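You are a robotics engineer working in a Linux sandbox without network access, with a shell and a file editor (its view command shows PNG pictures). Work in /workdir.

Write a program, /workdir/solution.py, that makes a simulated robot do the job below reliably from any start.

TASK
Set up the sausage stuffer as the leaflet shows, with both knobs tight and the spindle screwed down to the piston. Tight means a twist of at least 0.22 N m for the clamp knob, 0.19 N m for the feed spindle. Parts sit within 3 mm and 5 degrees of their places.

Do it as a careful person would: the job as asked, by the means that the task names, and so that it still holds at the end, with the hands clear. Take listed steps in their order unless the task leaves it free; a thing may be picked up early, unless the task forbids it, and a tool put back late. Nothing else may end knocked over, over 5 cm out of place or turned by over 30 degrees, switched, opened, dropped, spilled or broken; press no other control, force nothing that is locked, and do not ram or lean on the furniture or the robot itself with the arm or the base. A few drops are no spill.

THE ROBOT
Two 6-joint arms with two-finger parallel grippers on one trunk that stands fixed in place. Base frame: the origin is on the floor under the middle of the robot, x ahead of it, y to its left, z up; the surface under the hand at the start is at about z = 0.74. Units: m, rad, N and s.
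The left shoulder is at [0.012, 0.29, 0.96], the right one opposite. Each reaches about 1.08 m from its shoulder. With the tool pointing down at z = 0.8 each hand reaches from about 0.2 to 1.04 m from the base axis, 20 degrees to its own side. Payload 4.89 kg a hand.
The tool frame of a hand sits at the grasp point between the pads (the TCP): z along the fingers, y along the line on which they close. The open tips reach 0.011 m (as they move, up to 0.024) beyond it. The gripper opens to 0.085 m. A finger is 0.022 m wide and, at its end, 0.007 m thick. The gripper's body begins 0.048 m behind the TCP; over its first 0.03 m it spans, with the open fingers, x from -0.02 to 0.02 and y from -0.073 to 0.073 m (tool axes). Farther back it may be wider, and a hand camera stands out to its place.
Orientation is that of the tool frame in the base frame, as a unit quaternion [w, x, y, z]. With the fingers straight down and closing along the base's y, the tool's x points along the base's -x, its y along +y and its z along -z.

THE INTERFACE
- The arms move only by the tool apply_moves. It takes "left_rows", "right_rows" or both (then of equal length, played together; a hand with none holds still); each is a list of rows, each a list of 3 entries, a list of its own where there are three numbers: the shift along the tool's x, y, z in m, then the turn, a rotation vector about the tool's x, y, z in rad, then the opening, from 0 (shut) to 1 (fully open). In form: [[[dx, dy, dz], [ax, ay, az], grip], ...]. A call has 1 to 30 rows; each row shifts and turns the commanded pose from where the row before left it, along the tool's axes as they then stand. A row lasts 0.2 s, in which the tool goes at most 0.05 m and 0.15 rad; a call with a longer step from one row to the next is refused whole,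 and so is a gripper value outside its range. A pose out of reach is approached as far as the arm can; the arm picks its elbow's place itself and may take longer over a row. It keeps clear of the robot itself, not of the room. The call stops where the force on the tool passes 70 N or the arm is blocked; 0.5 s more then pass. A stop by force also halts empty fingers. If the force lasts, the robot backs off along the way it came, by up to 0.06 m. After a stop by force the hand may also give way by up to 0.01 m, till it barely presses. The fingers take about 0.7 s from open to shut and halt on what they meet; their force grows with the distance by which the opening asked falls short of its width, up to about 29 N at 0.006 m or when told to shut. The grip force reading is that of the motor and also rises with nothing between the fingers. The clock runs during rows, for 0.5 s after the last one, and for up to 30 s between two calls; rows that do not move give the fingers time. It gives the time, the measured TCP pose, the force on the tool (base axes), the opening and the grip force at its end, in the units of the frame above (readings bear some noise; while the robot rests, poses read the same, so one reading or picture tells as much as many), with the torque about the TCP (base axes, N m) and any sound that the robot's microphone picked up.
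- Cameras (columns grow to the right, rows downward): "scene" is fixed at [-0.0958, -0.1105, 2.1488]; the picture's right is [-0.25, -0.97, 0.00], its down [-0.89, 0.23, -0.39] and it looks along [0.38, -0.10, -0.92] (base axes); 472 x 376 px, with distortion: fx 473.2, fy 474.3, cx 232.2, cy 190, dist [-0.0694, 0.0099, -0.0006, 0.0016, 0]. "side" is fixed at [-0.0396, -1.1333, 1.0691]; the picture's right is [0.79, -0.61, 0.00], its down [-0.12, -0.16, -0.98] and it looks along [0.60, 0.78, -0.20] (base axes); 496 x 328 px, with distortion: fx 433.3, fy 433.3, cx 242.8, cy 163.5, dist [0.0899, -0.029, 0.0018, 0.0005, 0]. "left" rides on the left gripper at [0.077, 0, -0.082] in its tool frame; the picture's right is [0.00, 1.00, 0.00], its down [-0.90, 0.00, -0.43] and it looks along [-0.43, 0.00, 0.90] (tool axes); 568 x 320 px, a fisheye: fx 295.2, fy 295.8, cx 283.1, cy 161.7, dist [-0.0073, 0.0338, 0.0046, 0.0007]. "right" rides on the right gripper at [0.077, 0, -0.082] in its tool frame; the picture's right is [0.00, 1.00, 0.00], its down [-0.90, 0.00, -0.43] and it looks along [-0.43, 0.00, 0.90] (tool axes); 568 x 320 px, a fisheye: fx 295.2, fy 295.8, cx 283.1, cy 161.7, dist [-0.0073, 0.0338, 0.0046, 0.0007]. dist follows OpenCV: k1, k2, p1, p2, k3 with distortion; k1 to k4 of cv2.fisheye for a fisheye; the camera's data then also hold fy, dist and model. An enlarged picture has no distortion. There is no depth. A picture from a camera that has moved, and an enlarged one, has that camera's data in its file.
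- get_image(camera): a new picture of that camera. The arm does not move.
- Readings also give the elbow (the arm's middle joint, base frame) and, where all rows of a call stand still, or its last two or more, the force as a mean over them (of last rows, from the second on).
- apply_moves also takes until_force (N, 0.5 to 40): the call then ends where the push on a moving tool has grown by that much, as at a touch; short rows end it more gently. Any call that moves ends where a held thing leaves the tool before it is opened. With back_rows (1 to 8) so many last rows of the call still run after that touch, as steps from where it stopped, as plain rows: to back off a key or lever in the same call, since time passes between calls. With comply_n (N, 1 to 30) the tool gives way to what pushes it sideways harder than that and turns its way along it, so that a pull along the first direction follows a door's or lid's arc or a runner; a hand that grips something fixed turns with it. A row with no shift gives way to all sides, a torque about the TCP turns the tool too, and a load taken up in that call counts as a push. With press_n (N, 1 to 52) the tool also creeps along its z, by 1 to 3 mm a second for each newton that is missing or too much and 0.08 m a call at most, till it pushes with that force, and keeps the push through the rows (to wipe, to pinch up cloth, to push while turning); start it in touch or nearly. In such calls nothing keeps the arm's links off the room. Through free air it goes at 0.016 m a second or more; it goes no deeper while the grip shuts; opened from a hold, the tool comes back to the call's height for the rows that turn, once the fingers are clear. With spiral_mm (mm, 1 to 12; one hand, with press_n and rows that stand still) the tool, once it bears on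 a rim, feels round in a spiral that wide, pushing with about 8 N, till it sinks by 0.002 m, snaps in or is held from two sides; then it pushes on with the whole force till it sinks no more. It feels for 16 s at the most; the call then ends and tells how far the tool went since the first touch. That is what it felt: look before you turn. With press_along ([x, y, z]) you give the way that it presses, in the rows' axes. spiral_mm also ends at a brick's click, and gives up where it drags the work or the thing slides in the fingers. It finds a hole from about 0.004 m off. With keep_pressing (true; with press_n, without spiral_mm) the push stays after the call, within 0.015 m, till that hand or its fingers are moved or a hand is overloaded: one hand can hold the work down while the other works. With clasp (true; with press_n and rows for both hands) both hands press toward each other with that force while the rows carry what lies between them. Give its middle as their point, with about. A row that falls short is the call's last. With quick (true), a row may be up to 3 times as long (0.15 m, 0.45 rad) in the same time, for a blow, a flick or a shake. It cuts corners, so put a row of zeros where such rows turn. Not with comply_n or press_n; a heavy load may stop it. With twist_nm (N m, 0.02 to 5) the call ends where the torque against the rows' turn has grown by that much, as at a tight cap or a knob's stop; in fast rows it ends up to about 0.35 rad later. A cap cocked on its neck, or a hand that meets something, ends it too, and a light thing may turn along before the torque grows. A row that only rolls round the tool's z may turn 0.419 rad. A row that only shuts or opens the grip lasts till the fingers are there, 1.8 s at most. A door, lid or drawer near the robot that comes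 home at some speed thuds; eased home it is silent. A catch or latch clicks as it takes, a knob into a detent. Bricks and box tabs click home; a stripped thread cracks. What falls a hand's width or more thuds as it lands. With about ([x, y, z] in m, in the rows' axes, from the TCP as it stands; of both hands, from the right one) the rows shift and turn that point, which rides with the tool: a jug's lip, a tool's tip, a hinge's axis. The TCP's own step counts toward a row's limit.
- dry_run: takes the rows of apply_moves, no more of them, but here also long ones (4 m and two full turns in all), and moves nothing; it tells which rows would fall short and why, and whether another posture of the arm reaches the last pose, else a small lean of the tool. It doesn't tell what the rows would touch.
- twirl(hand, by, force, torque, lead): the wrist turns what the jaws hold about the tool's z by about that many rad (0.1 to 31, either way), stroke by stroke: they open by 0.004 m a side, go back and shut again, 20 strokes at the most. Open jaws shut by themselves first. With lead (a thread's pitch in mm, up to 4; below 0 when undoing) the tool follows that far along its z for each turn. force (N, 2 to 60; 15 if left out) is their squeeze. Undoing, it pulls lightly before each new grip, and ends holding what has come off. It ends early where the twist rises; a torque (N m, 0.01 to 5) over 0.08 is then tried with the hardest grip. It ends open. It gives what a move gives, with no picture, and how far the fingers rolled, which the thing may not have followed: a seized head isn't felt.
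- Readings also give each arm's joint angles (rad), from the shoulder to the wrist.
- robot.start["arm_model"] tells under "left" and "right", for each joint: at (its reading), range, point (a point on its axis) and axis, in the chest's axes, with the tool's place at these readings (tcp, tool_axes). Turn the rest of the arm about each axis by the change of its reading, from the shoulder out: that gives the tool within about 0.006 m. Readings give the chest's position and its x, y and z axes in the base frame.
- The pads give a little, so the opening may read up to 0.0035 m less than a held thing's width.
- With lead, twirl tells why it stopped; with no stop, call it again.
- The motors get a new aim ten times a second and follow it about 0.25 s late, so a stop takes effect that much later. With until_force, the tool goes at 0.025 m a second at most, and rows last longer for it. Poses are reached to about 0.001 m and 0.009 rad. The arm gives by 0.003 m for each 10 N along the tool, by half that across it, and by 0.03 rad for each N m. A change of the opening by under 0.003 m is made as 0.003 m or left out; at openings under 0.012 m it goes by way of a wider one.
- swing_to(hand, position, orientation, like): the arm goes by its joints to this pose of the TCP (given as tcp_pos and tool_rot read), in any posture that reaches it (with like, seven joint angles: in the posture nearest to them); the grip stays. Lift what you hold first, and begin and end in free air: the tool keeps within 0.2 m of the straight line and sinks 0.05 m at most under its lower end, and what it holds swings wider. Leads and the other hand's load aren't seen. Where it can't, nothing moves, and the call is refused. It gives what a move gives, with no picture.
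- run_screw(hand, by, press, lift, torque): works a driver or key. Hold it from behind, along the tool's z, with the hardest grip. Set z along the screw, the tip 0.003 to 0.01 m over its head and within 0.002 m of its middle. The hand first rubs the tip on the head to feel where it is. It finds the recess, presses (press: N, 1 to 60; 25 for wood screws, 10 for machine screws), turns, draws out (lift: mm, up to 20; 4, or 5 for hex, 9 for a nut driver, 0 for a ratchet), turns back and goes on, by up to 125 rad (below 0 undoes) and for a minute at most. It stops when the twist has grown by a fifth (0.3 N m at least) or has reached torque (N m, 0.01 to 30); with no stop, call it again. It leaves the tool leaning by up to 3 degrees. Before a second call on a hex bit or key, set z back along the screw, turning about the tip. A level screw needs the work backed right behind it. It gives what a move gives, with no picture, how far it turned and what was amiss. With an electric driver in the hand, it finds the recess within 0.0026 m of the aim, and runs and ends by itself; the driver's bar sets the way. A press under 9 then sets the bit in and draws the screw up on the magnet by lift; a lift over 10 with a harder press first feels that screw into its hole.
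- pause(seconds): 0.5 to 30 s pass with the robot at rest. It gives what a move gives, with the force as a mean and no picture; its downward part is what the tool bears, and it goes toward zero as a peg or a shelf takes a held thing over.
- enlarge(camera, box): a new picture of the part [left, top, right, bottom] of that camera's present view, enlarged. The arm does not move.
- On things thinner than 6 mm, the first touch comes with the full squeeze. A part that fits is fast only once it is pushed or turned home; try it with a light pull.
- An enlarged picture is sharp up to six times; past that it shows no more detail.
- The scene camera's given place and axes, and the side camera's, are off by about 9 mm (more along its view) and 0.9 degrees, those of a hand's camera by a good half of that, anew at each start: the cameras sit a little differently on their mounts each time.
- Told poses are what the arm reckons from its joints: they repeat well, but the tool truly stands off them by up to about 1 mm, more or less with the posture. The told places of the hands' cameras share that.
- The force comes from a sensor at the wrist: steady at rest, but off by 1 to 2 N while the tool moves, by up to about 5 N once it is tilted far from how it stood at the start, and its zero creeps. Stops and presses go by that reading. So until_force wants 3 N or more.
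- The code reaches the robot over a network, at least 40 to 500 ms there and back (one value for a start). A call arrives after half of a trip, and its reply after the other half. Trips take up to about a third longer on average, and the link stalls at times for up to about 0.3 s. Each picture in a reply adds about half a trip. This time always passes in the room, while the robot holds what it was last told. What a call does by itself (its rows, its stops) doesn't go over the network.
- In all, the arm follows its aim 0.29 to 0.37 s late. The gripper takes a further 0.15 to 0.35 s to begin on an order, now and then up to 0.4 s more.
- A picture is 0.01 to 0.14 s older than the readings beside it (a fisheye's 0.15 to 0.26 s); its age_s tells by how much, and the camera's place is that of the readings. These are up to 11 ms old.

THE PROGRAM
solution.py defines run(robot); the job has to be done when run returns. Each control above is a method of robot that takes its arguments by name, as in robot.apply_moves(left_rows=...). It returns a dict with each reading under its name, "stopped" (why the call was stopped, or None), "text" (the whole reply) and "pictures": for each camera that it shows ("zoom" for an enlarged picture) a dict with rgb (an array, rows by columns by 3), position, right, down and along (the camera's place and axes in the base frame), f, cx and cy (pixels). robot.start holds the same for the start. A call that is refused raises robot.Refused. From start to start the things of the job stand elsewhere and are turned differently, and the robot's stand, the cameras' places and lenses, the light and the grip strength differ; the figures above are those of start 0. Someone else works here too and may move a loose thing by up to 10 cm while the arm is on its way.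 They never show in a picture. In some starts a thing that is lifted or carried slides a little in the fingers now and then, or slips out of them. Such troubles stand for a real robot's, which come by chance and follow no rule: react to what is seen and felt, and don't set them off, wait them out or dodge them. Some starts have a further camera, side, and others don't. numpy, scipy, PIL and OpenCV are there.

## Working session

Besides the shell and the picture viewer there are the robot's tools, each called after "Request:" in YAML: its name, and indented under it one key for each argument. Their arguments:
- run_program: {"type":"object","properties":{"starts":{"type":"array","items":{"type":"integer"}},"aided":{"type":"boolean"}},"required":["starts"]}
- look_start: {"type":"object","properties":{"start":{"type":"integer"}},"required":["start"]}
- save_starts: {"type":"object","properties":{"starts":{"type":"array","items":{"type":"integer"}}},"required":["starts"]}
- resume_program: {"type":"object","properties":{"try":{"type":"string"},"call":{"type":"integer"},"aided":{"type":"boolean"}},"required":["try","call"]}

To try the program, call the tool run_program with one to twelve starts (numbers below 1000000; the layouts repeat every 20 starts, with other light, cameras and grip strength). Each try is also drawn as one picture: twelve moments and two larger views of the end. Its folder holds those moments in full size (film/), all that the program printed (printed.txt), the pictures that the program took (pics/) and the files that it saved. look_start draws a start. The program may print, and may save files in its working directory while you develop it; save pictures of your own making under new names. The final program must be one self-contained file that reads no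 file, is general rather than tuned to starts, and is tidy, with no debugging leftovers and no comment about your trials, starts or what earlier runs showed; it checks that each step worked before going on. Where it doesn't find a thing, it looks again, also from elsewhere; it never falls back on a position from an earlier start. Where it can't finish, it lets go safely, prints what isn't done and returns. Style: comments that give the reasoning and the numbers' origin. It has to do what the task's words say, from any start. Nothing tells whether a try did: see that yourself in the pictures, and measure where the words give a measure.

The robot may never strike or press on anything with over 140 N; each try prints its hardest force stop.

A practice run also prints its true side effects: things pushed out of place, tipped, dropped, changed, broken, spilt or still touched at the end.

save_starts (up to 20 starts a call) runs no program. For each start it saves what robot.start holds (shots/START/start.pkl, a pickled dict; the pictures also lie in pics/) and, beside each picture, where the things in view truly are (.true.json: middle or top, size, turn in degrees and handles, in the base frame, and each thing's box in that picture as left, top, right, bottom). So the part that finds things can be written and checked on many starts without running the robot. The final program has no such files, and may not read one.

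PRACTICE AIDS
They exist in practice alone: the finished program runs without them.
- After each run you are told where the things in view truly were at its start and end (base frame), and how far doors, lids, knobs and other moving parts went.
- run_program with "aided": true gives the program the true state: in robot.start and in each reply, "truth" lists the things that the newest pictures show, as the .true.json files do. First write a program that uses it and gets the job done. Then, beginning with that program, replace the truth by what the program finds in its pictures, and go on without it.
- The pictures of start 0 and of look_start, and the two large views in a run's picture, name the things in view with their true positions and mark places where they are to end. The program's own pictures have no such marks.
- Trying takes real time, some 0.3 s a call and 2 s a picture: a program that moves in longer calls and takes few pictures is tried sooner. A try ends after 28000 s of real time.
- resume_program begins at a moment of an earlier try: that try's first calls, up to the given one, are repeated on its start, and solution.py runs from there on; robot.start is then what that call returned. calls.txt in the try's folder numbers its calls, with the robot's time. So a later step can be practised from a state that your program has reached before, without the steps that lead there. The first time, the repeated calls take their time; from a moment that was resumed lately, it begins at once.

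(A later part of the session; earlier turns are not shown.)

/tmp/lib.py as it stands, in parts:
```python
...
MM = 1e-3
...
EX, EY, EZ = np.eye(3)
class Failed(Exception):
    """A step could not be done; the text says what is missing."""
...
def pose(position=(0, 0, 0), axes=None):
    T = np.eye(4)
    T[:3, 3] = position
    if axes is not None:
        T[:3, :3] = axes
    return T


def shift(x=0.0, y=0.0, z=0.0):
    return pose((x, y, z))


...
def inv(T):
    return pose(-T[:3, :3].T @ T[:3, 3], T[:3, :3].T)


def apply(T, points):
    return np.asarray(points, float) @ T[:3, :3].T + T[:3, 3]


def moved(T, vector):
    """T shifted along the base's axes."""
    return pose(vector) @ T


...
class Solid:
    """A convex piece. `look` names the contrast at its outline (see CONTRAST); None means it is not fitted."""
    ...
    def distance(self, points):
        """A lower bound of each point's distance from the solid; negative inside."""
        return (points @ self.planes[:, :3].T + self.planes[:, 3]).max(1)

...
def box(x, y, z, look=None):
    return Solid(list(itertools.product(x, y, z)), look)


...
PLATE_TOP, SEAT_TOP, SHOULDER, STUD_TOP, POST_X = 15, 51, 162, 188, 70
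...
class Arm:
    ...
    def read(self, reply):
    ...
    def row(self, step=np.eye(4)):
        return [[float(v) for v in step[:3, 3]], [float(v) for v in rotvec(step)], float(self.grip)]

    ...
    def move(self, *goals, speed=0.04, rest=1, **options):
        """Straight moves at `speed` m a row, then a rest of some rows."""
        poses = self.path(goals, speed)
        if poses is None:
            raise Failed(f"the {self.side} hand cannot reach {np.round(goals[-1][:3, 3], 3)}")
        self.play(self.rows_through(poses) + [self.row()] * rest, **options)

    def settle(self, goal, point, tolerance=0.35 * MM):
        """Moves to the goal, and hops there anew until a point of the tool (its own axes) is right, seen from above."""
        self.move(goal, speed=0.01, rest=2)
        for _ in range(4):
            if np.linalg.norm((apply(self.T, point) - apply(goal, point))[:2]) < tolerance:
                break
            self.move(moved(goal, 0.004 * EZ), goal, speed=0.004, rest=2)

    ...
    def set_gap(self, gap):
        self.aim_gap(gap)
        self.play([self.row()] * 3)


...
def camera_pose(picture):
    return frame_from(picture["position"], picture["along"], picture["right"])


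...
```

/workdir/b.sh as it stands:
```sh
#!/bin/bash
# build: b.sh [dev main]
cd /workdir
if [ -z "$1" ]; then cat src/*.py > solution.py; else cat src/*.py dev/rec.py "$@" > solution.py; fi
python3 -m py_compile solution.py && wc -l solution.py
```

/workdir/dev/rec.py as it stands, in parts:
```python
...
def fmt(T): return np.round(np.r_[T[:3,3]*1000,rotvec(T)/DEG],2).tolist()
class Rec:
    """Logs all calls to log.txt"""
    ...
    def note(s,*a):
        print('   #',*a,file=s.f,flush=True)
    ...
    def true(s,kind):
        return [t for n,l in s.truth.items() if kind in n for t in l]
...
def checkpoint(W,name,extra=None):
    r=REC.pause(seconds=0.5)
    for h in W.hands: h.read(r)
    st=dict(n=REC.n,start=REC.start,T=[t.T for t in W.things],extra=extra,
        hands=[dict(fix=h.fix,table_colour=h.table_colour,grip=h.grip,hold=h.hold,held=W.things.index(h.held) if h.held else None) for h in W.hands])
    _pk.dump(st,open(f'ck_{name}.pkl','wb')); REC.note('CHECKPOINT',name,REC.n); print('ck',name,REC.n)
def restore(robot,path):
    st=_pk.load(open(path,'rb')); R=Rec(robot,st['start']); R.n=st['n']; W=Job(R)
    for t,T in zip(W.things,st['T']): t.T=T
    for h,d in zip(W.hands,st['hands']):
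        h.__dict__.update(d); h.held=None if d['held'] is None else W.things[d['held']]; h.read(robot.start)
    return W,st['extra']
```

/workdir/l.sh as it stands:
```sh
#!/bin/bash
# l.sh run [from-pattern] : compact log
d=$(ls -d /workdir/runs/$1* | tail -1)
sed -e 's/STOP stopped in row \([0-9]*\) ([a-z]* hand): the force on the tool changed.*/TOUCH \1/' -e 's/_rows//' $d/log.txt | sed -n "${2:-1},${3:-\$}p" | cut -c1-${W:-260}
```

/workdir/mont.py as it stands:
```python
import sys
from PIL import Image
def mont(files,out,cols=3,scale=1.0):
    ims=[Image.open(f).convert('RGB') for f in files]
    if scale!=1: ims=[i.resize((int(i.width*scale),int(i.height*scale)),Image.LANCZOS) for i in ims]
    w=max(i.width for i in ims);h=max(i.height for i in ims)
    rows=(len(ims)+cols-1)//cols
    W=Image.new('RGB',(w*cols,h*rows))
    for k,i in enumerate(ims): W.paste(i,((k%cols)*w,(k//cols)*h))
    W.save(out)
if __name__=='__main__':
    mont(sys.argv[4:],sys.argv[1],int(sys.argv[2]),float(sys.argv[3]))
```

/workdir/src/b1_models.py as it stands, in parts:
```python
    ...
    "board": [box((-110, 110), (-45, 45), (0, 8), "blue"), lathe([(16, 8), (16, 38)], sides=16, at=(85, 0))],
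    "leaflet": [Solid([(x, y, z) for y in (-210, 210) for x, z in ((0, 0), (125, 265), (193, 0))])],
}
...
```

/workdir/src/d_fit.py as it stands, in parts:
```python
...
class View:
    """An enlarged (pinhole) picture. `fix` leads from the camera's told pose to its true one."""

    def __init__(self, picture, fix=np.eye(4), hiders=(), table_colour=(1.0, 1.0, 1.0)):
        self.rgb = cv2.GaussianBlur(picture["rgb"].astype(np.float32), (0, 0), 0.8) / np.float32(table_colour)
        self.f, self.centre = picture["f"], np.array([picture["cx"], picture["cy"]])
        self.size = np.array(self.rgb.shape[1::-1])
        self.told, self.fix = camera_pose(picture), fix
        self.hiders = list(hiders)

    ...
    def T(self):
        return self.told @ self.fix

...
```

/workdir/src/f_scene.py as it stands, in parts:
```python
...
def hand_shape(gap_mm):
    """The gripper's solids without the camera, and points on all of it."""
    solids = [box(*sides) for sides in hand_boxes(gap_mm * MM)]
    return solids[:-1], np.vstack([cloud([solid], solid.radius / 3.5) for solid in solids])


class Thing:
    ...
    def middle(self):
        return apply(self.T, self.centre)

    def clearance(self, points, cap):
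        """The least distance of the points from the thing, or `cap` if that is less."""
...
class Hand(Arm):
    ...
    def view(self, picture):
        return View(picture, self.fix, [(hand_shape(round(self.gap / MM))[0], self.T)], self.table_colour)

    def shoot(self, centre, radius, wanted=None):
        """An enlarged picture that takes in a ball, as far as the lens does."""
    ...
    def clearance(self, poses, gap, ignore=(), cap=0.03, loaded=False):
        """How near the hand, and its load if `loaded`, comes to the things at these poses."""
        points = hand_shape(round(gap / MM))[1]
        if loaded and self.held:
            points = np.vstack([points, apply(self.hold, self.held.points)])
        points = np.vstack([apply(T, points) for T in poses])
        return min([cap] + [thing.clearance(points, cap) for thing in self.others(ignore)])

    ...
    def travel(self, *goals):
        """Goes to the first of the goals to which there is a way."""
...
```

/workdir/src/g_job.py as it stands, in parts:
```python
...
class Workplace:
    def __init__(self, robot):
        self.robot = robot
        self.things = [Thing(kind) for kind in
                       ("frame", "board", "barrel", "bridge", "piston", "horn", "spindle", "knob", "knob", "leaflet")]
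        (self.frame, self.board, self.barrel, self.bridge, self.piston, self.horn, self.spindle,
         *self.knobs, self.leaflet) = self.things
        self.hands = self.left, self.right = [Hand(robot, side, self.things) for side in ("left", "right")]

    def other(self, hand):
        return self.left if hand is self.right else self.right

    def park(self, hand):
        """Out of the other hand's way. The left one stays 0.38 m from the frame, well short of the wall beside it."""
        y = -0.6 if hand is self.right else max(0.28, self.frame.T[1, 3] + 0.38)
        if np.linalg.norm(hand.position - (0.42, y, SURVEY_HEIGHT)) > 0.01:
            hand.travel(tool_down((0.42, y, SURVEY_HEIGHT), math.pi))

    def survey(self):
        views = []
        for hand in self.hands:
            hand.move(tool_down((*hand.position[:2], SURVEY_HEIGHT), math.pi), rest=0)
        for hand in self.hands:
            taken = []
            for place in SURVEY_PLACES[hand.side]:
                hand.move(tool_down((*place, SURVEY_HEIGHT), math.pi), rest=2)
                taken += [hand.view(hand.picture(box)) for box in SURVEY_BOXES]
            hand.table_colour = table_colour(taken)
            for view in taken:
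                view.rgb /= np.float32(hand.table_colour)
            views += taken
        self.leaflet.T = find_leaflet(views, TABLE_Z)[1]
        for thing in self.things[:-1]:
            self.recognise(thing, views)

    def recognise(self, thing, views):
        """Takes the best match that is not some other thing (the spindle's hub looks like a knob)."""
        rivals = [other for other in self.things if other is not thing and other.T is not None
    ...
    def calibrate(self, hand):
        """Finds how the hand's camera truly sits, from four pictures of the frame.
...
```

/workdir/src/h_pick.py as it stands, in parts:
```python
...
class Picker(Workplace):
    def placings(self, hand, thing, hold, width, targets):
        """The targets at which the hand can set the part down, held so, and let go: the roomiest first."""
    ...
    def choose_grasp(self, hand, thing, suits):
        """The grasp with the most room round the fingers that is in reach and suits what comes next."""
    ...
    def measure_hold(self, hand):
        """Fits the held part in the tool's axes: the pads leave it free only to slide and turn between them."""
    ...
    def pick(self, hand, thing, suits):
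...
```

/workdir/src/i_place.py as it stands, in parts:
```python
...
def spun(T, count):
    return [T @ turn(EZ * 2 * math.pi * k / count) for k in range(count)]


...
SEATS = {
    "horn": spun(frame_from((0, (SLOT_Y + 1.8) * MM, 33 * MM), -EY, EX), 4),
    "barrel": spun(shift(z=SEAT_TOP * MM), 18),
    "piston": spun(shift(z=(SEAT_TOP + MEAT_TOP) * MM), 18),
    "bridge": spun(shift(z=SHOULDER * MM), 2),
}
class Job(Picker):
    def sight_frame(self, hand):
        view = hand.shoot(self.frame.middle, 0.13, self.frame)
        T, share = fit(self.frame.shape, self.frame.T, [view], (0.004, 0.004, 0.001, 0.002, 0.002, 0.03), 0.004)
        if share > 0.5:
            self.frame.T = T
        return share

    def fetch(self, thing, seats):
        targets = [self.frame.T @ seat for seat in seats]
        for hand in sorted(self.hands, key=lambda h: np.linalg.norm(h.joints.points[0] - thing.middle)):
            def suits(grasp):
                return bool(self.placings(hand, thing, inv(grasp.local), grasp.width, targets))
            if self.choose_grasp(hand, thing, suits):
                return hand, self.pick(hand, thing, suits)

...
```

View /tmp/a.png

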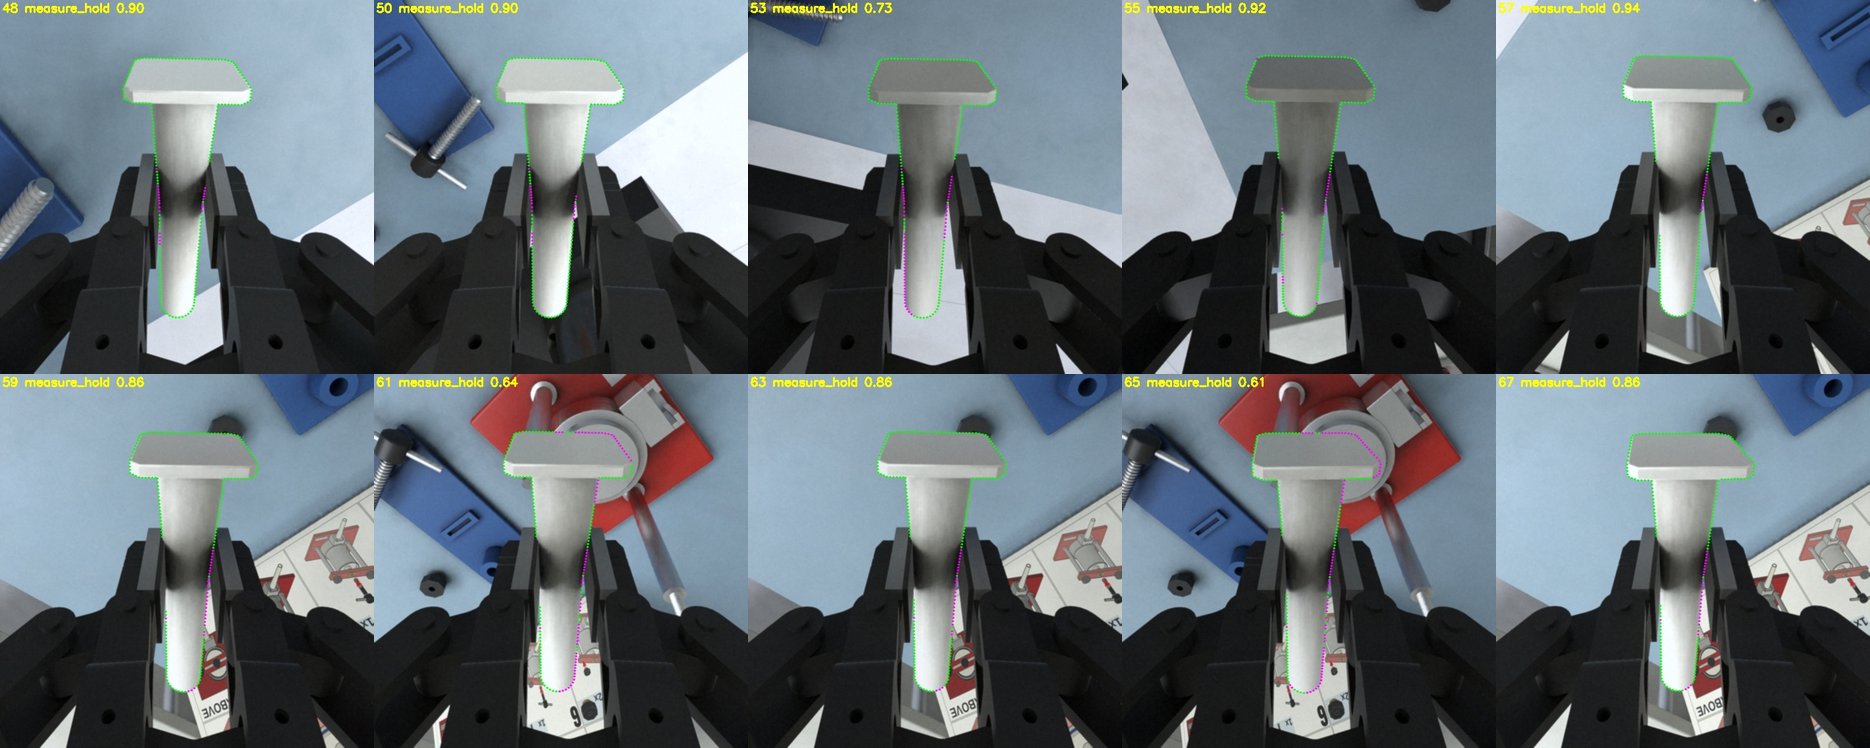

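```bash
cd /workdir
python3 - <<'E'
s=open('src/d_fit.py').read()
s=s.replace('''    def __init__(self, picture, fix=np.eye(4), hiders=(), table_colour=(1.0, 1.0, 1.0)):''','''    def __init__(self, picture, told=None, fix=np.eye(4), hiders=(), table_colour=(1.0, 1.0, 1.0)):''')
s=s.replace("self.told, self.fix = camera_pose(picture), fix","self.told, self.fix = camera_pose(picture) if told is None else told, fix")
open('src/d_fit.py','w').write(s)
s=open('src/f_scene.py').read()
s=s.replace('''        return View(picture, self.fix, [(hand_shape(round(self.gap / MM))[0], self.T)], self.table_colour)''','''        # The picture's axes have one digit more than the tool's quaternion. Its told place, though, wanders by 1 mm
        # against the tool's, so the camera is placed from the tool.
        self.T = pose(self.position, (camera_pose(picture) @ inv(self.mount))[:3, :3])
        fingers = hand_shape(round(self.gap / MM))[0], self.T
        return View(picture, self.T @ self.mount, self.fix, [fingers], self.table_colour)''')
open('src/f_scene.py','w').write(s)

s=open('src/g_job.py').read()
s=s.replace('''            self.recognise(thing, views)
''','''            self.recognise(thing, views)
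        # Whatever lies between the things is table, too.
        self.table = Solid([(*thing.middle[:2] / MM, z) for thing in self.things for z in (-1000, 2000)])
''')
open('src/g_job.py','w').write(s)

s=open('src/h_pick.py').read()
s+='''
    def let_go(self, hand, width):
        """Opens a little, notes where the part now is, and draws the fingers straight back."""
        thing = hand.held
        thing.T, hand.held = hand.T @ hand.hold, None
        hand.set_gap(width + 0.012)
        hand.move(hand.T @ shift(z=-0.045), speed=0.02, rest=0)

    def free_spots(self, thing, keep_clear):
        """Poses for a thing on bare table, as it lies now: nearest first, but with 45 mm round it if that can be had."""
        others = [other for other in self.things if other is not thing and other.T is not None]
        spots = []
        for x, y in itertools.product(np.arange(0.36, 0.9, 0.03), np.arange(-0.5, 0.5, 0.03)):
            step = np.array([x, y, 0]) - thing.middle * (1, 1, 0)
            if self.table.distance(thing.middle[None] + step)[0] < 0.01:
                points = apply(moved(thing.T, step), thing.points[::3])
                room = min(other.clearance(points, 0.045) for other in others + keep_clear)
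                if room > 0.02:
                    spots.append((np.linalg.norm(step) - 10 * room, moved(thing.T, step)))
        return [T for _, T in sorted(spots, key=lambda item: item[0])]

    def set_aside(self, thing, keep_clear=(), good=lambda T: True):
        """Moves a part to a free spot that is `good`."""
        spots = list(itertools.islice(filter(good, self.free_spots(thing, list(keep_clear))), 5))
        hand, grasp = self.fetch(thing, spots)
        self.put_down(hand, grasp, self.placings(hand, thing, hand.hold, grasp.width, spots)[0])

    def put_down(self, hand, grasp, spot):
        goal = spot @ inv(hand.hold)
        hand.travel(moved(goal, 0.025 * EZ))
        hand.move(moved(goal, 0.006 * EZ), speed=0.01, rest=0)
        hand.move(moved(goal, -0.003 * EZ), speed=0.0015, rest=0, until_force=4)
        self.let_go(hand, grasp.width)

    def fetch(self, thing, targets):
        """Takes a part up with the nearer hand that can bring it to one of the targets."""
        for hand in sorted(self.hands, key=lambda h: np.linalg.norm(h.joints.points[0] - thing.middle)):
            def suits(grasp):
                return bool(self.placings(hand, thing, inv(grasp.local), grasp.width, targets))
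            if self.choose_grasp(hand, thing, suits):
                return hand, self.pick(hand, thing, suits)
        raise Failed(f"no hand can carry the {thing.kind} to its place")
'''
open('src/h_pick.py','w').write(s)
s=open('src/i_place.py').read()
s=s[:s.index('    def fetch(')]+'''    def make_room_for_horn(self):
        """Sets aside what lies where the horn and the fingers on it have to go."""
        space = Thing("horn space", self.frame.T)
        for thing in (self.barrel, self.piston, self.bridge, self.spindle, *self.knobs):
            if space.clearance(apply(thing.T, thing.points), 0.01) < 0.005:
                self.set_aside(thing, [space])

    def bring(self, hand, grasp, seats, rise):
        targets = self.placings(hand, hand.held, hand.hold, grasp.width, [self.frame.T @ seat for seat in seats])
        seat = inv(self.frame.T) @ targets[0]
        hand.travel(moved(targets[0] @ inv(hand.hold), (rise + 0.012) * EZ))
        self.measure_hold(hand)
        self.sight_frame(hand)
        return seat
'''
open('src/i_place.py','w').write(s)
s=open('src/b1_models.py').read()
s=s.replace('''    "leaflet":''','''    # In the frame's axes: the horn in its slot, the fingers on it, and their links above.
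    "horn space": [box((-14, 14), (-186, -85), (22, 100)), box((-32, 32), (-135, -95), (20, 100)),
                   box((-62, 62), (-140, -85), (60, 100))],
    "leaflet":''')
open('src/b1_models.py','w').write(s)
s=open('dev/rec.py').read()
s=s.replace("T=[t.T for t in W.things],","T=[t.T for t in W.things],table=W.table.corners/MM,").replace("    for t,T in zip(W.things,st['T']): t.T=T","    W.table=Solid(st['table'])\n    for t,T in zip(W.things,st['T']): t.T=T")
open('dev/rec.py','w').write(s)
E
cat > dev/m_t1.py <<'E'

def run(robot):
    R=Rec(robot); W=Job(R)
    W.survey()
    for h in (W.left,W.right):
        W.park(W.other(h)); W.calibrate(h); R.note(fmt(h.fix),fmt(W.frame.T))
    checkpoint(W,'cal')
    W.make_room_for_horn()
    hand,grasp=W.fetch(W.horn,[W.frame.T@s for s in SEATS['horn']])
    R.note('hold',fmt(hand.hold)); W.measure_hold(hand); R.note('hold',fmt(hand.hold))
    seat=W.bring(hand,grasp,SEATS['horn'],0.035)
    checkpoint(W,'horn',(seat,tuple(grasp)))
    goal=W.frame.T@seat@inv(hand.hold); R.note('goal',fmt(goal))
    hand.settle(moved(goal,0.0375*EZ),hand.hold[:3,3])
    W.measure_hold(hand); W.sight_frame(hand); R.note('horn in frame',fmt(inv(W.frame.T)@hand.T@hand.hold))
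    hand.move(moved(goal,0.030*EZ),speed=0.0007,until_force=4,rest=0)
    if not hand.stopped:
        hand.move(moved(goal,-0.004*EZ),speed=0.002,until_force=6,rest=0)
    W.measure_hold(hand); R.note('horn in frame',fmt(inv(W.frame.T)@hand.T@hand.hold))
    W.let_go(hand,grasp.width)
    hand.shoot(W.frame.middle,0.13); R.note(R.true('horn'),R.true('frame'))
    checkpoint(W,'horndone')
E
./b.sh dev/m_t1.py
```

```text
1246 solution.py
```

Request:
run_program:
  starts: [0,4]
  aided: true

```text
start 0: the program ran to its end; ended at 181 s after 87 calls; force stops 0; side effects: none; picture: runs/013_start0/film.png
truly, at the start (base frame, m): stuffer frame middle [0.484, -0.242, 0.834], turned 177.0 degrees; stuffing horn middle [0.328, -0.534, 0.753], turned -136.0 degrees; filled barrel middle [0.449, -0.044, 0.79], turned -145.0 degrees; piston middle [0.674, -0.023, 0.756], turned 47.0 degrees; bridge middle [0.417, 0.116, 0.747], turned 37.0 degrees; clamp knob middle [0.48, -0.534, 0.75], turned 2.0 degrees; clamp knob middle [0.318, -0.238, 0.75], turned -114.0 degrees; feed spindle middle [0.35, -0.424, 0.766], turned -168.0 degrees; drying board middle [0.436, -0.427, 0.759], turned -97.0 degrees; leaflet middle [0.74, -0.588, 0.873], turned -92.0 degrees
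truly, at the end (base frame, m): stuffer frame middle [0.484, -0.242, 0.834], turned 177.0 degrees; stuffing horn middle [0.491, -0.121, 0.774], turned 177.0 degrees; filled barrel middle [0.539, 0.04, 0.79], turned -146.0 degrees; piston middle [0.674, -0.023, 0.756], turned 47.0 degrees; bridge middle [0.417, 0.116, 0.747], turned 37.0 degrees; clamp knob middle [0.48, -0.534, 0.75], turned 2.0 degrees; clamp knob middle [0.318, -0.238, 0.75], turned -114.0 degrees; feed spindle middle [0.35, -0.424, 0.766], turned -168.0 degrees; drying board middle [0.436, -0.427, 0.759], turned -97.0 degrees
ck cal 43
ck horn 77
ck horndone 87

start 4: the program ran to its end; ended at 179 s after 74 calls; force stops 0; side effects: none; picture: runs/013_start4/film.png
truly, at the start (base frame, m): stuffer frame middle [0.806, 0.016, 0.834], turned -107.0 degrees; stuffing horn middle [0.617, -0.302, 0.753], turned -88.0 degrees; filled barrel middle [0.565, 0.124, 0.79], turned -165.0 degrees; piston middle [0.87, 0.279, 0.756], turned 159.0 degrees; bridge middle [0.642, 0.29, 0.747], turned -97.0 degrees; clamp knob middle [0.714, -0.353, 0.75], turned -68.0 degrees; clamp knob middle [0.486, -0.256, 0.75], turned -177.0 degrees; feed spindle middle [0.558, -0.026, 0.752], turned 163.0 degrees; drying board middle [0.65, -0.22, 0.759], turned -90.0 degrees; leaflet middle [1.018, -0.345, 0.873], turned -85.0 degrees
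truly, at the end (base frame, m): stuffer frame middle [0.806, 0.016, 0.834], turned -107.0 degrees; stuffing horn middle [0.69, 0.05, 0.774], turned -107.0 degrees; filled barrel middle [0.565, 0.124, 0.79], turned -165.0 degrees; piston middle [0.87, 0.279, 0.756], turned 159.0 degrees; bridge middle [0.642, 0.29, 0.747], turned -97.0 degrees; clamp knob middle [0.714, -0.353, 0.75], turned -68.0 degrees; clamp knob middle [0.486, -0.256, 0.75], turned -177.0 degrees; feed spindle middle [0.558, -0.026, 0.752], turned 163.0 degrees; drying board middle [0.65, -0.22, 0.759], turned -90.0 degrees
ck cal 43
ck horn 60
ck horndone 74
```

```bash
cd /workdir; for s in 0 4; do W=200 ./l.sh 013_start$s | sed -n '/CHECKPOINT cal/,$p' | sed 's/ M=\[[^]]*\]//; s/ q6=.\{5\}//'; done; python3 mont.py /tmp/a.png 5 0.66 $(ls runs/013_start0/ov/*.jpg | tail -5) $(ls runs/013_start4/ov/*.jpg | tail -5)
```

```text
   # CHECKPOINT cal 43
45 mv right=17 t=96.6 p=[0.4427,-0.0458,0.9491] F=[0.21,0.27,0.82] gap=0.0853 g=0.11  
   # fit 46 check 1.0 d [6.0, 0.31, 1.28, -0.01, -0.0, -0.0]
48 mv right=7 t=99.5 p=[0.428,-0.0082,0.8915] F=[0.64,-0.15,0.47] gap=0.0853 g=0.0  
   # fit 49 check 1.0 d [0.35, 0.42, -0.53, 0.06, -0.13, 0.0]
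50 mv right=5 t=101.8 p=[0.4276,-0.0086,0.8813] F=[0.07,0.12,0.41] gap=0.0231 g=0.0  
51 mv right=12 until_force=6 t=105.0 p=[0.428,-0.0087,0.8413] F=[0.2,0.0,0.6] gap=0.0231 g=0.1  
52 mv right=3 t=107.0 p=[0.4281,-0.0086,0.8413] F=[0.53,-0.11,0.69] gap=0.0044 g=26.1  
53 mv right=9 t=109.7 p=[0.4278,-0.0086,0.8918] F=[-0.2,0.72,-5.91] gap=0.0044 g=26.8  
55 mv right=9 t=112.5 p=[0.5197,0.0761,0.8653] F=[0.52,-0.03,-5.98] gap=0.0044 g=26.9  
56 mv right=5 t=114.3 p=[0.5187,0.0759,0.8466] F=[0.1,0.5,-5.6] gap=0.0044 g=26.8  
57 mv right=10 until_force=4 t=116.8 p=[0.5189,0.0757,0.8418] F=[0.2,-0.2,-4.4] gap=0.0044 g=26.3 TOUCH 9
58 mv right=3 t=118.6 p=[0.5189,0.0758,0.8419] F=[0.12,-0.16,-0.33] gap=0.0147 g=0.1  
59 mv right=6 t=120.6 p=[0.5186,0.0756,0.8867] F=[0.3,1.0,-0.2] gap=0.0147 g=0.0  
61 mv right=30 t=128.1 p=[0.323,-0.535,0.9091] F=[0.8,0.7,0.4] gap=0.0848 g=0.04  
62 mv right=2 t=129.3 p=[0.3231,-0.535,0.9092] F=[0.72,0.75,0.43] gap=0.0848 g=0.14  
   # fit 63 check 1.0 d [-3.51, 1.31, -3.09, 0.07, -0.44, -0.65]
65 mv right=30 t=137.0 p=[0.332,-0.5375,0.8182] F=[-0.08,-0.32,0.71] gap=0.0848 g=0.0  
   # fit 66 check 1.0 d [-0.08, 0.06, 0.09, -0.06, 0.05, 0.03]
67 mv right=5 t=139.5 p=[0.3317,-0.5378,0.8097] F=[0.02,0.18,0.88] gap=0.0384 g=0.2  
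68 mv right=13 until_force=6 t=142.9 p=[0.3346,-0.5407,0.7692] F=[-0.4,0.0,0.9] gap=0.0384 g=0.1  
69 mv right=3 t=144.9 p=[0.3347,-0.5406,0.7692] F=[-0.37,-0.07,1.39] gap=0.0189 g=28.8  
70 mv right=9 t=147.5 p=[0.3347,-0.5404,0.8197] F=[-0.31,0.33,-0.39] gap=0.0189 g=28.5  
   # hold [45.4, -0.01, 15.84, -69.23, -69.24, 69.31]
   # fit 71 measure_hold 0.88 d [0.59, -0.2, 0.05, 0.87, -0.12, 2.57]
   # hold [45.92, 1.58, 16.0, -67.44, -71.61, 70.5]
73 mv right=30 t=155.2 p=[0.4154,-0.3261,1.0002] F=[0.3,-0.6,0.5] gap=0.0189 g=29.4  
74 mv right=30 t=162.0 p=[0.4901,-0.132,0.8365] F=[0.32,-0.03,0.12] gap=0.0189 g=28.1  
   # fit 75 measure_hold 0.9 d [0.12, 1.75, -0.54, 5.47, 0.31, -1.57]
   # fit 76 sight_frame 0.98 d [0.16, -0.66, -0.08, -0.0, -0.02, -0.02]
77 pause seconds=0.5 t=163.8 p=[0.4901,-0.132,0.8366] F=[0.47,-0.26,0.19] gap=0.0189 g=28.9  
   # CHECKPOINT horn 77
   # goal [491.96, -131.13, 787.88, 121.6, -126.51, -7.11]
78 mv right=7 t=166.0 p=[0.4918,-0.1309,0.8251] F=[0.58,-0.29,0.19] gap=0.0189 g=28.63  
   # fit 79 measure_hold 0.89 d [0.03, 0.1, -0.06, 0.38, 0.03, -0.01]
   # fit 80 sight_frame 0.97 d [0.01, -0.0, 0.03, -0.02, 0.02, -0.03]
   # horn in frame [0.11, -70.41, 70.28, 90.09, 0.52, -0.42]
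81 mv right=14 until_force=4 t=170.2 p=[0.4919,-0.1312,0.8187] F=[1.1,0.4,1.2] gap=0.0189 g=28.17  
82 mv right=21 until_force=6 t=174.9 p=[0.4919,-0.1311,0.7895] F=[0.5,0.6,0.8] gap=0.0189 g=29.27 TOUCH 20
   # fit 83 measure_hold 0.67 d [-0.48, 0.05, 0.34, 0.38, 1.63, 0.32]
   # horn in frame [0.18, -70.32, 35.8, 91.87, 0.31, -0.27]
84 mv right=3 t=177.0 p=[0.4919,-0.1311,0.7895] F=[0.24,0.44,0.64] gap=0.03 g=0.17  
85 mv right=6 t=179.0 p=[0.4967,-0.1313,0.8341] F=[0.1,0.2,0.7] gap=0.03 g=0.1  
   # [{'name': 'stuffing horn', 'centre': [0.491, -0.121, 0.774], 'size': [0.036, 0.112, 0.036], 'yaw': 177.0, 'tilt': 2, 'foot_top_z': [0.755, 0.794]}] [{'name': 'stuffer frame', 'centre': [0.484, -0
87 pause seconds=0.5 t=180.5 p=[0.4967,-0.1312,0.834] F=[0.35,0.2,0.63] gap=0.03 g=0.2  
   # CHECKPOINT horndone 87
   # CHECKPOINT cal 43
45 mv right=22 t=111.5 p=[0.6178,-0.3072,0.9081] F=[0.41,0.75,-0.22] gap=0.0851 g=0.11  
   # fit 46 check 1.0 d [-6.03, 2.84, -0.16, -1.75, 0.15, 0.33]
48 mv right=28 t=119.8 p=[0.6221,-0.3016,0.8192] F=[0.35,0.35,-0.49] gap=0.0851 g=0.1  
   # fit 49 check 1.0 d [0.04, 0.52, 0.2, 0.15, 0.02, -0.02]
50 mv right=5 t=122.9 p=[0.6216,-0.3024,0.8097] F=[0.56,0.34,-0.18] gap=0.038 g=0.0  
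51 mv right=13 until_force=6 t=126.6 p=[0.6256,-0.3022,0.7693] F=[0.2,0.1,-0.2] gap=0.038 g=0.1  
52 mv right=3 t=128.7 p=[0.6256,-0.3022,0.7695] F=[0.26,0.03,-0.02] gap=0.0191 g=30.4  
53 mv right=9 t=131.6 p=[0.6256,-0.302,0.8193] F=[0.47,0.16,-0.86] gap=0.0191 g=31.1  
   # hold [45.49, -0.72, 15.73, -69.21, -69.35, 69.18]
   # fit 54 measure_hold 0.9 d [-0.17, 0.41, 0.49, 0.38, -0.34, 2.84]
   # hold [45.2, 1.83, 16.5, -67.8, -71.87, 70.82]
56 mv right=30 t=139.9 p=[0.6663,-0.1071,0.879] F=[0.4,0.3,-0.5] gap=0.0188 g=30.79  
57 mv right=27 t=146.3 p=[0.7008,0.0475,0.8361] F=[0.25,0.25,-0.08] gap=0.0188 g=31.49  
   # fit 58 measure_hold 0.88 d [0.01, 1.08, -0.35, 3.2, 0.24, -1.03]
   # fit 59 sight_frame 0.99 d [0.21, 0.17, -0.28, -0.09, -0.01, -0.01]
60 pause seconds=0.5 t=149.1 p=[0.7008,0.0475,0.8361] F=[0.07,0.12,-0.04] gap=0.0188 g=30.99  
   # CHECKPOINT horn 60
   # goal [699.93, 48.51, 788.73, 174.84, -22.65, -0.68]
61 mv right=3 t=150.8 p=[0.6993,0.0482,0.8265] F=[0.3,0.97,-0.68] gap=0.0188 g=31.16  
62 mv right=8 t=153.5 p=[0.6993,0.0481,0.8264] F=[0.06,0.93,-0.45] gap=0.0188 g=30.57  
63 mv right=8 t=156.3 p=[0.7003,0.049,0.8265] F=[0.18,0.83,-0.58] gap=0.0188 g=31.27  
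64 mv right=8 t=159.0 p=[0.7002,0.048,0.8265] F=[0.44,0.76,-0.61] gap=0.0188 g=30.37  
65 mv right=8 t=161.7 p=[0.7001,0.0492,0.8269] F=[0.45,1.01,-0.6] gap=0.0188 g=30.87  
   # fit 66 measure_hold 0.84 d [-0.03, 0.06, 0.0, 0.16, 0.05, 0.0]
   # fit 67 sight_frame 0.99 d [-0.1, -0.29, 0.23, -0.04, 0.02, -0.06]
   # horn in frame [-0.6, -70.17, 70.96, 90.12, 0.12, 0.2]
68 mv right=15 until_force=4 t=167.1 p=[0.7001,0.0482,0.8184] F=[0.2,0.5,-0.3] gap=0.0188 g=30.9  
69 mv right=20 until_force=6 t=171.9 p=[0.6998,0.0487,0.7906] F=[-0.3,1.2,0.6] gap=0.0188 g=30.49 TOUCH 19
   # fit 70 measure_hold 0.65 d [-0.45, 0.05, 0.29, 0.22, 1.52, 0.03]
   # horn in frame [-0.15, -70.23, 35.69, 91.79, 0.67, -0.32]
71 mv right=3 t=174.8 p=[0.6996,0.0473,0.7902] F=[0.08,1.13,-0.47] gap=0.03 g=0.17  
72 mv right=6 t=177.1 p=[0.6998,0.0495,0.8352] F=[0.5,0.9,-0.6] gap=0.0304 g=0.05  
   # [{'name': 'stuffing horn', 'centre': [0.69, 0.05, 0.774], 'size': [0.036, 0.112, 0.036], 'yaw': -107.0, 'tilt': 2, 'foot_top_z': [0.755, 0.794]}] [{'name': 'stuffer frame', 'centre': [0.806, 0.01
74 pause seconds=0.5 t=179.1 p=[0.6999,0.0494,0.8352] F=[0.54,0.83,-0.59] gap=0.0304 g=0.15  
   # CHECKPOINT horndone 74
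```

View /tmp/a.png

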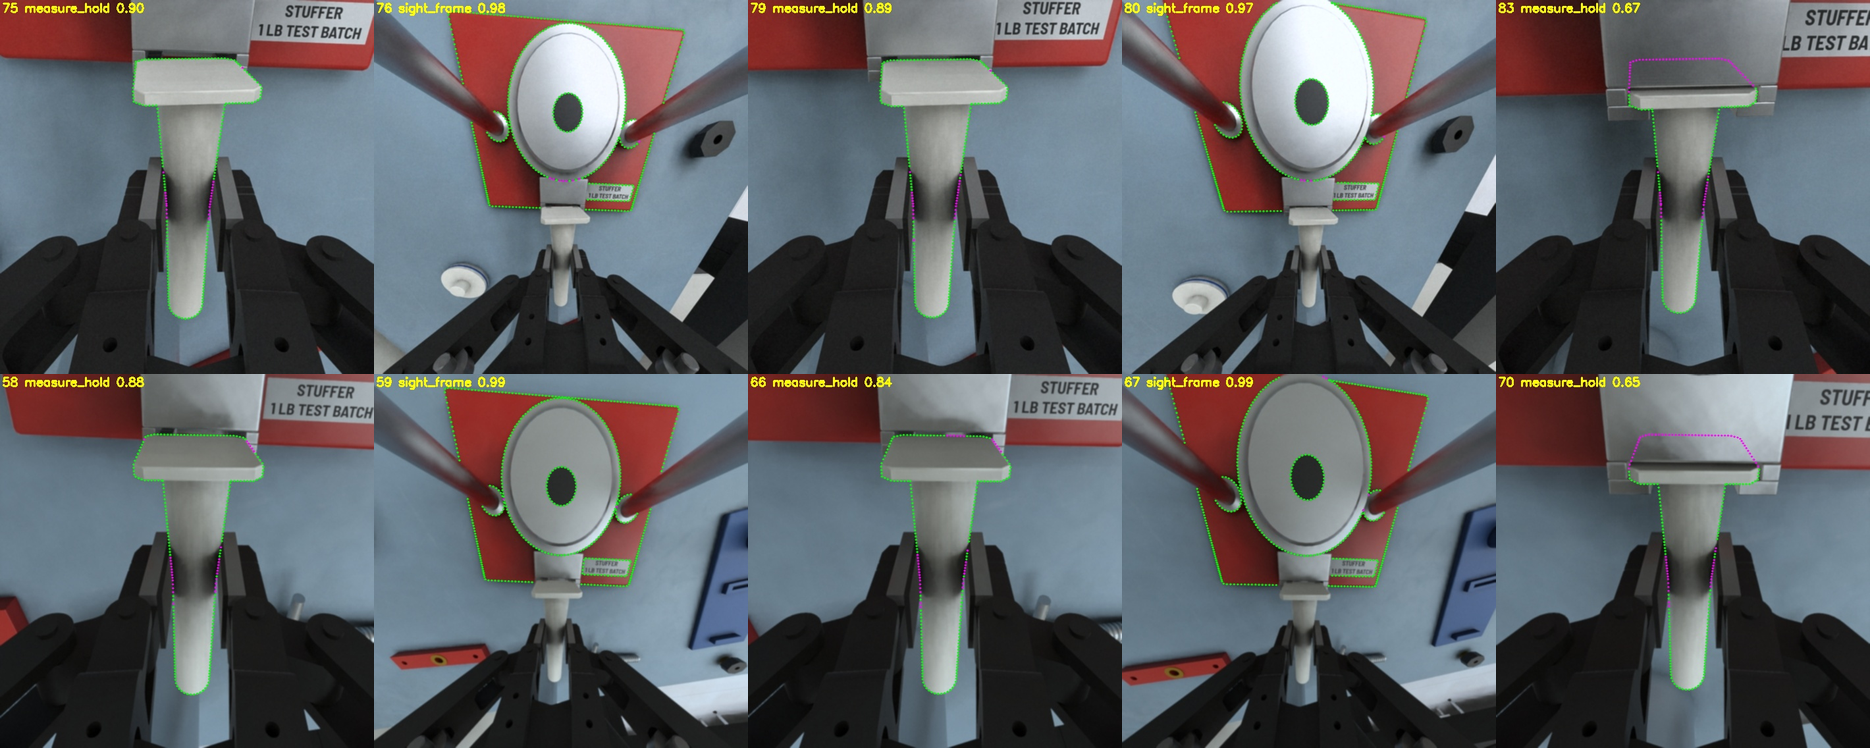

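```bash
cd /workdir && sed -i 's/33 \* MM), -EY, EX)/36 * MM), -EY, EX)/' src/i_place.py && cat >> src/i_place.py <<'E'


def knob_seats(side):
    return spun(shift(x=side * POST_X * MM, z=(SHOULDER + 14) * MM), 16)
E
cat > dev/m_t2.py <<'E'

def probe(W,hand,seat,hs,lim):
    goal=W.frame.T@seat@inv(hand.hold); prev=None; cmd=hand.aim
    for h in hs:
        n=moved(goal,h*MM*EZ); hand.read(REC.r.apply_moves(**{hand.side+'_rows':[hand.row(inv(cmd)@n)]+[hand.row()]*2})); REC.n+=1; cmd=n
        REC.note('cmd',h,'at',np.round((inv(W.frame.T)@hand.T@hand.hold)[:3,3]*1000,1),'F',np.round(hand.force,1))
        if hand.force[2]>lim: break
def run(robot):
    W,_=restore(robot,'/workdir/runs/013_start0/ck_horndone.pkl'); R=REC
    for th,rise,hs,lim in ((W.barrel,9,(9,7,5,3,1,0,-1,-2,-4,-6),8),(W.piston,28,(28,26,24,22,19,16,12,8,4,2,0,-2,-4,-6,-8,-10,-12,-14),25),(W.bridge,26,(26,24,22,18,12,6,2,0,-1,-2,-4),6)):
        hand,grasp=W.fetch(th,[W.frame.T@s for s in SEATS[th.kind]])
        W.measure_hold(hand)
        seat=W.bring(hand,grasp,SEATS[th.kind],rise*MM)
        hand.settle(moved(W.frame.T@seat@inv(hand.hold),(rise+2.5)*MM*EZ),hand.hold[:3,3])
        probe(W,hand,seat,hs,lim)
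        W.let_go(hand,grasp.width); hand.shoot(W.frame.middle,0.13); R.note(R.true(th.kind),R.true('frame')[0]['centre'])
        checkpoint(W,th.kind)
    th=W.knobs[0]; seats=knob_seats(1)
    hand,grasp=W.fetch(th,[W.frame.T@s for s in seats]); W.measure_hold(hand)
    seat=W.bring(hand,grasp,seats,12*MM)
    hand.settle(moved(W.frame.T@seat@inv(hand.hold),14.5*MM*EZ),hand.hold[:3,3])
    checkpoint(W,'knob',(seat,tuple(grasp)))
    probe(W,hand,seat,(13,12,11,10,9,8,7,6,5,4),6)
E
./b.sh dev/m_t2.py
```

```text
1251 solution.py
```

Request:
resume_program:
  try: "013_start0"
  call: 87
  aided: true

```text
start 0: the program ran to its end; ended at 403 s after 136 calls; force stops 0; side effects: stuffer knob is still touched; picture: runs/014_start0/film.png
truly, at the start (base frame, m): stuffer frame middle [0.484, -0.242, 0.834], turned 177.0 degrees; stuffing horn middle [0.328, -0.534, 0.753], turned -136.0 degrees; filled barrel middle [0.449, -0.044, 0.79], turned -145.0 degrees; piston middle [0.674, -0.023, 0.756], turned 47.0 degrees; bridge middle [0.417, 0.116, 0.747], turned 37.0 degrees; clamp knob middle [0.48, -0.534, 0.75], turned 2.0 degrees; clamp knob middle [0.318, -0.238, 0.75], turned -114.0 degrees; feed spindle middle [0.35, -0.424, 0.766], turned -168.0 degrees; drying board middle [0.436, -0.427, 0.759], turned -97.0 degrees; leaflet middle [0.74, -0.588, 0.873], turned -92.0 degrees
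truly, at the end (base frame, m): stuffer frame middle [0.484, -0.242, 0.834], turned 177.0 degrees; stuffing horn middle [0.491, -0.121, 0.774], turned 177.0 degrees; filled barrel middle [0.483, -0.247, 0.842], turned -171.0 degrees; piston middle [0.482, -0.247, 0.88], turned 24.0 degrees; bridge middle [0.395, 0.182, 0.747], turned 35.0 degrees; clamp knob middle [0.48, -0.534, 0.75], turned 2.0 degrees; clamp knob middle [0.414, -0.243, 0.933], turned -116.0 degrees; feed spindle middle [0.35, -0.424, 0.766], turned -168.0 degrees; drying board middle [0.436, -0.427, 0.759], turned -97.0 degrees
ck barrel 119
ck piston 158
ck bridge 191
ck knob 213
```

```bash
cd /workdir; W=220 ./l.sh 014 | grep '#\|TOUCH\|STOP\|right=3 \|left=3 ' | sed 's/ M=\[[^]]*\]//; s/ q6=.\{5\}//'; python3 mont.py /tmp/a.png 5 0.66 $(ls runs/014_start0/ov/*.jpg | grep -v check | tail -12)
```

```text
   # fit 92 check 1.0 d [-0.57, 0.16, -0.46, -0.0, -0.04, -0.0]
   # fit 95 check 0.97 d [0.16, -0.07, -0.16, 0.01, -0.06, -0.0]
98 mv left=3 t=201.2 p=[0.5186,0.0042,0.8409] F=[0.5,0.25,0.24] gap=0.004 g=26.33  
   # fit 100 measure_hold 0.78 d [-0.16, -0.55, 0.03, 0.61, -0.02, 0.01]
   # fit 103 measure_hold 0.71 d [0.05, -0.0, -0.05, 0.09, -0.03, 0.03]
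   # fit 104 sight_frame 0.85 d [-0.39, 0.92, -0.27, 0.09, 0.01, -0.2]
105 mv left=3 t=212.8 p=[0.4513,-0.272,0.9041] F=[0.15,-0.06,-6.25] gap=0.004 g=25.85  
   # cmd 9 at [-0.2  0.2 60.1] F [ 0.3  0.1 -6.1]
   # cmd 7 at [-0.7 -0.7 58. ] F [ 0.4  0.  -6. ]
   # cmd 5 at [-0.7 -0.6 56.1] F [ 0.2 -0.1 -6.2]
   # cmd 3 at [-0.5 -0.8 54.1] F [ 0.1 -0.2 -6.4]
   # cmd 1 at [-0.7 -0.5 52.2] F [ 0.  -0.2 -6.2]
   # cmd 0 at [-0.7 -0.4 52. ] F [-0.  -0.1 -4.3]
   # cmd -1 at [-0.8 -0.6 52. ] F [ 0.   0.1 -0.7]
   # cmd -2 at [-0.8 -0.5 52. ] F [0.2 0.1 2.2]
   # cmd -4 at [-0.8 -0.5 52. ] F [-0.1  0.6  6.1]
   # cmd -6 at [-0.8 -0.4 52. ] F [-0.7  1.5 10. ]
116 mv left=3 t=229.6 p=[0.4517,-0.2716,0.8929] F=[0.1,-0.12,-1.04] gap=0.0147 g=0.12  
   # [{'name': 'filled barrel', 'centre': [0.484, -0.247, 0.842], 'size': [0.086, 0.086, 0.1], 'yaw': -170.0, 'tilt': 0, 'foot_top_z': [0.792, 0.892]}] [0.484, -0.242, 0.834]
   # CHECKPOINT barrel 119
   # fit 124 check 0.96 d [-4.75, 3.98, -4.34, -0.02, 0.01, 0.0]
   # fit 127 check 0.77 d [0.12, -0.12, 1.55, -0.05, -0.0, -0.0]
130 mv right=3 t=255.4 p=[0.6748,-0.0224,0.7799] F=[0.15,0.03,2.46] gap=0.0256 g=29.1  
   # fit 132 measure_hold 0.89 d [-2.44, 0.61, -2.27, 0.08, 3.37, 0.02]
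   # fit 135 measure_hold 0.9 d [-0.07, 0.09, -0.2, 0.14, 0.26, 0.03]
   # fit 136 sight_frame 0.87 d [0.44, -0.48, 0.09, -0.02, -0.02, 0.2]
137 mv right=3 t=266.6 p=[0.4811,-0.2473,0.9345] F=[0.15,0.31,-0.41] gap=0.0256 g=28.6  
   # cmd 28 at [-1.000e-01  2.000e-01  1.525e+02] F [ 0.9 -0.2  1.8]
   # cmd 26 at [-4.000e-01  1.000e-01  1.488e+02] F [ 2.  -0.4  1.2]
   # cmd 24 at [ -0.5   0.3 147.3] F [ 0.5 -0.3  0.1]
   # cmd 22 at [ -0.8  -0.  146. ] F [ 3.2 -0.8  1.2]
   # cmd 19 at [ -0.6  -0.2 142.9] F [ 3.5 -0.4  1.3]
   # cmd 16 at [ -0.8  -0.  140.1] F [ 2.7 -0.7  0.8]
   # cmd 12 at [ -1.   -0.2 136. ] F [ 3.3 -0.4  0.4]
   # cmd 8 at [ -0.8   0.2 132. ] F [3.6 1.  0.4]
   # cmd 4 at [ -1.   -0.4 128.3] F [3.5 0.3 0.5]
   # cmd 2 at [-1.100e+00 -1.000e-01  1.259e+02] F [ 3.3 -0.5  1.2]
   # cmd 0 at [ -1.1   0.  125.8] F [3.4 1.6 4.5]
   # cmd -2 at [ -1.2  -0.  125.4] F [ 2.6 -1.1  8.8]
   # cmd -4 at [-1.600e+00 -1.000e-01  1.245e+02] F [ 2.7 -1.3 12.9]
   # cmd -6 at [-1.90e+00 -1.00e-01  1.24e+02] F [ 4.8  0.9 15.5]
   # cmd -8 at [-2.100e+00 -1.000e-01  1.239e+02] F [ 3.4  0.8 19. ]
   # cmd -10 at [-2.100e+00 -1.000e-01  1.239e+02] F [ 2.1  0.5 24.1]
   # cmd -12 at [-2.20e+00 -1.00e-01  1.24e+02] F [ 0.1 -2.9 29.3]
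155 mv right=3 t=293.0 p=[0.4834,-0.2471,0.9043] F=[0.13,0.27,0.8] gap=0.038 g=0.0  
   # [{'name': 'piston', 'centre': [0.482, -0.247, 0.88], 'size': [0.079, 0.079, 0.032], 'yaw': 24.0, 'tilt': 0, 'foot_top_z': [0.864, 0.896]}] [0.484, -0.242, 0.834]
   # CHECKPOINT piston 158
   # fit 163 check 0.99 d [5.67, -4.97, 1.64, 0.01, 0.01, -0.37]
   # fit 166 check 0.51 d [-0.0, 0.01, 0.03, 0.01, 0.01, -0.0]
169 mv left=3 t=316.6 p=[0.4184,0.1149,0.7654] F=[-0.06,0.12,0.18] gap=0.0 g=16.3  
   # fit 171 measure_hold 0.0 d [0.0, 0.0, 0.0, 0.0, 0.0, 0.0]
   # fit 174 measure_hold 0.25 d [-1.25, -1.4, 1.09, 0.21, -2.89, 0.12]
   # fit 175 sight_frame 0.99 d [-0.73, 0.56, 0.19, 0.0, 0.01, -0.19]
   # cmd 26 at [ -0.    0.7 188. ] F [0.2 0.2 0.4]
   # cmd 24 at [ -0.    0.8 185.9] F [0.  0.1 0.4]
   # cmd 22 at [1.000e-01 5.000e-01 1.838e+02] F [-0.1  0.1  0.1]
   # cmd 18 at [ -0.    0.7 180. ] F [ 0.1 -0.  -0.2]
   # cmd 12 at [ -0.    0.6 173.7] F [ 0.2 -0.   0. ]
   # cmd 6 at [  0.    0.9 167.6] F [-0.  -0.1  0.2]
   # cmd 2 at [ -0.    0.6 163.6] F [-0.1  0.2 -0.1]
   # cmd 0 at [1.000e-01 7.000e-01 1.617e+02] F [0.  0.1 0.2]
   # cmd -1 at [  0.    0.7 161. ] F [-0.1  0.1  0.1]
   # cmd -2 at [-1.000e-01  4.000e-01  1.598e+02] F [-0.   0.2  0. ]
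   # cmd -4 at [ -0.2   0.8 157.7] F [ 0.  -0.1  0.1]
188 mv left=3 t=345.4 p=[0.4852,-0.249,0.9244] F=[0.24,0.09,-0.02] gap=0.046 g=0.0  
   # [{'name': 'bridge', 'centre': [0.395, 0.182, 0.747], 'size': [0.176, 0.034, 0.014], 'yaw': 35.0, 'tilt': 0, 'foot_top_z': [0.74, 0.754]}] [0.484, -0.242, 0.834]
   # CHECKPOINT bridge 191
   # fit 196 check 1.0 d [5.11, 0.22, -0.78, -0.0, -0.0, 18.24]
   # fit 196 check 1.0 d [4.99, -1.11, -0.78, -0.0, -0.0, 3.41]
   # fit 196 check 1.0 d [4.53, -2.36, -0.78, -0.0, -0.0, -11.41]
   # fit 199 check 1.0 d [-0.02, -0.01, 0.15, -0.0, -0.0, 0.23]
   # fit 199 check 1.0 d [-0.02, -0.0, 0.15, -0.0, -0.0, -14.67]
   # fit 199 check 1.0 d [-0.02, -0.0, 0.15, -0.0, 0.0, 15.14]
202 mv right=3 t=369.9 p=[0.3182,-0.2374,0.7695] F=[-0.56,0.1,1.41] gap=0.0313 g=28.6  
   # fit 204 measure_hold 0.96 d [-0.1, 0.44, -0.19, -0.03, 0.37, -0.03]
   # fit 207 measure_hold 1.0 d [-0.03, -0.01, 0.16, 0.01, -0.19, -0.0]
   # fit 208 sight_frame 0.95 d [0.65, -0.53, 0.18, -0.01, 0.01, 0.24]
209 mv right=3 t=379.4 p=[0.415,-0.2434,0.9606] F=[-0.47,-0.5,0.06] gap=0.0313 g=28.7  
   # CHECKPOINT knob 213
   # cmd 13 at [ 70.1  -0.2 189.5] F [ 0.2 -0.8  0.7]
   # cmd 12 at [ 70.2  -0.  188.2] F [ 0.2 -0.8  0.6]
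   # cmd 11 at [ 7.020e+01 -1.000e-01  1.873e+02] F [ 0.1 -0.1  0.4]
   # cmd 10 at [ 70.2  -0.  186.1] F [-0.2  0.   0.6]
   # cmd 9 at [ 70.4  -0.  185.2] F [-0.3 -0.3  0.7]
   # cmd 8 at [ 70.  -0. 184.] F [ 0.4 -0.1  0.4]
   # cmd 7 at [ 70.1  -0.3 182.9] F [-0.2  0.  -0. ]
   # cmd 6 at [ 70.1  -0.3 182.8] F [-1.  -0.1  3.1]
   # cmd 5 at [ 70.1  -0.3 182.8] F [-1.6 -0.2  5.8]
   # cmd 4 at [ 70.1  -0.3 182.8] F [-2.2 -0.4  8.4]
```

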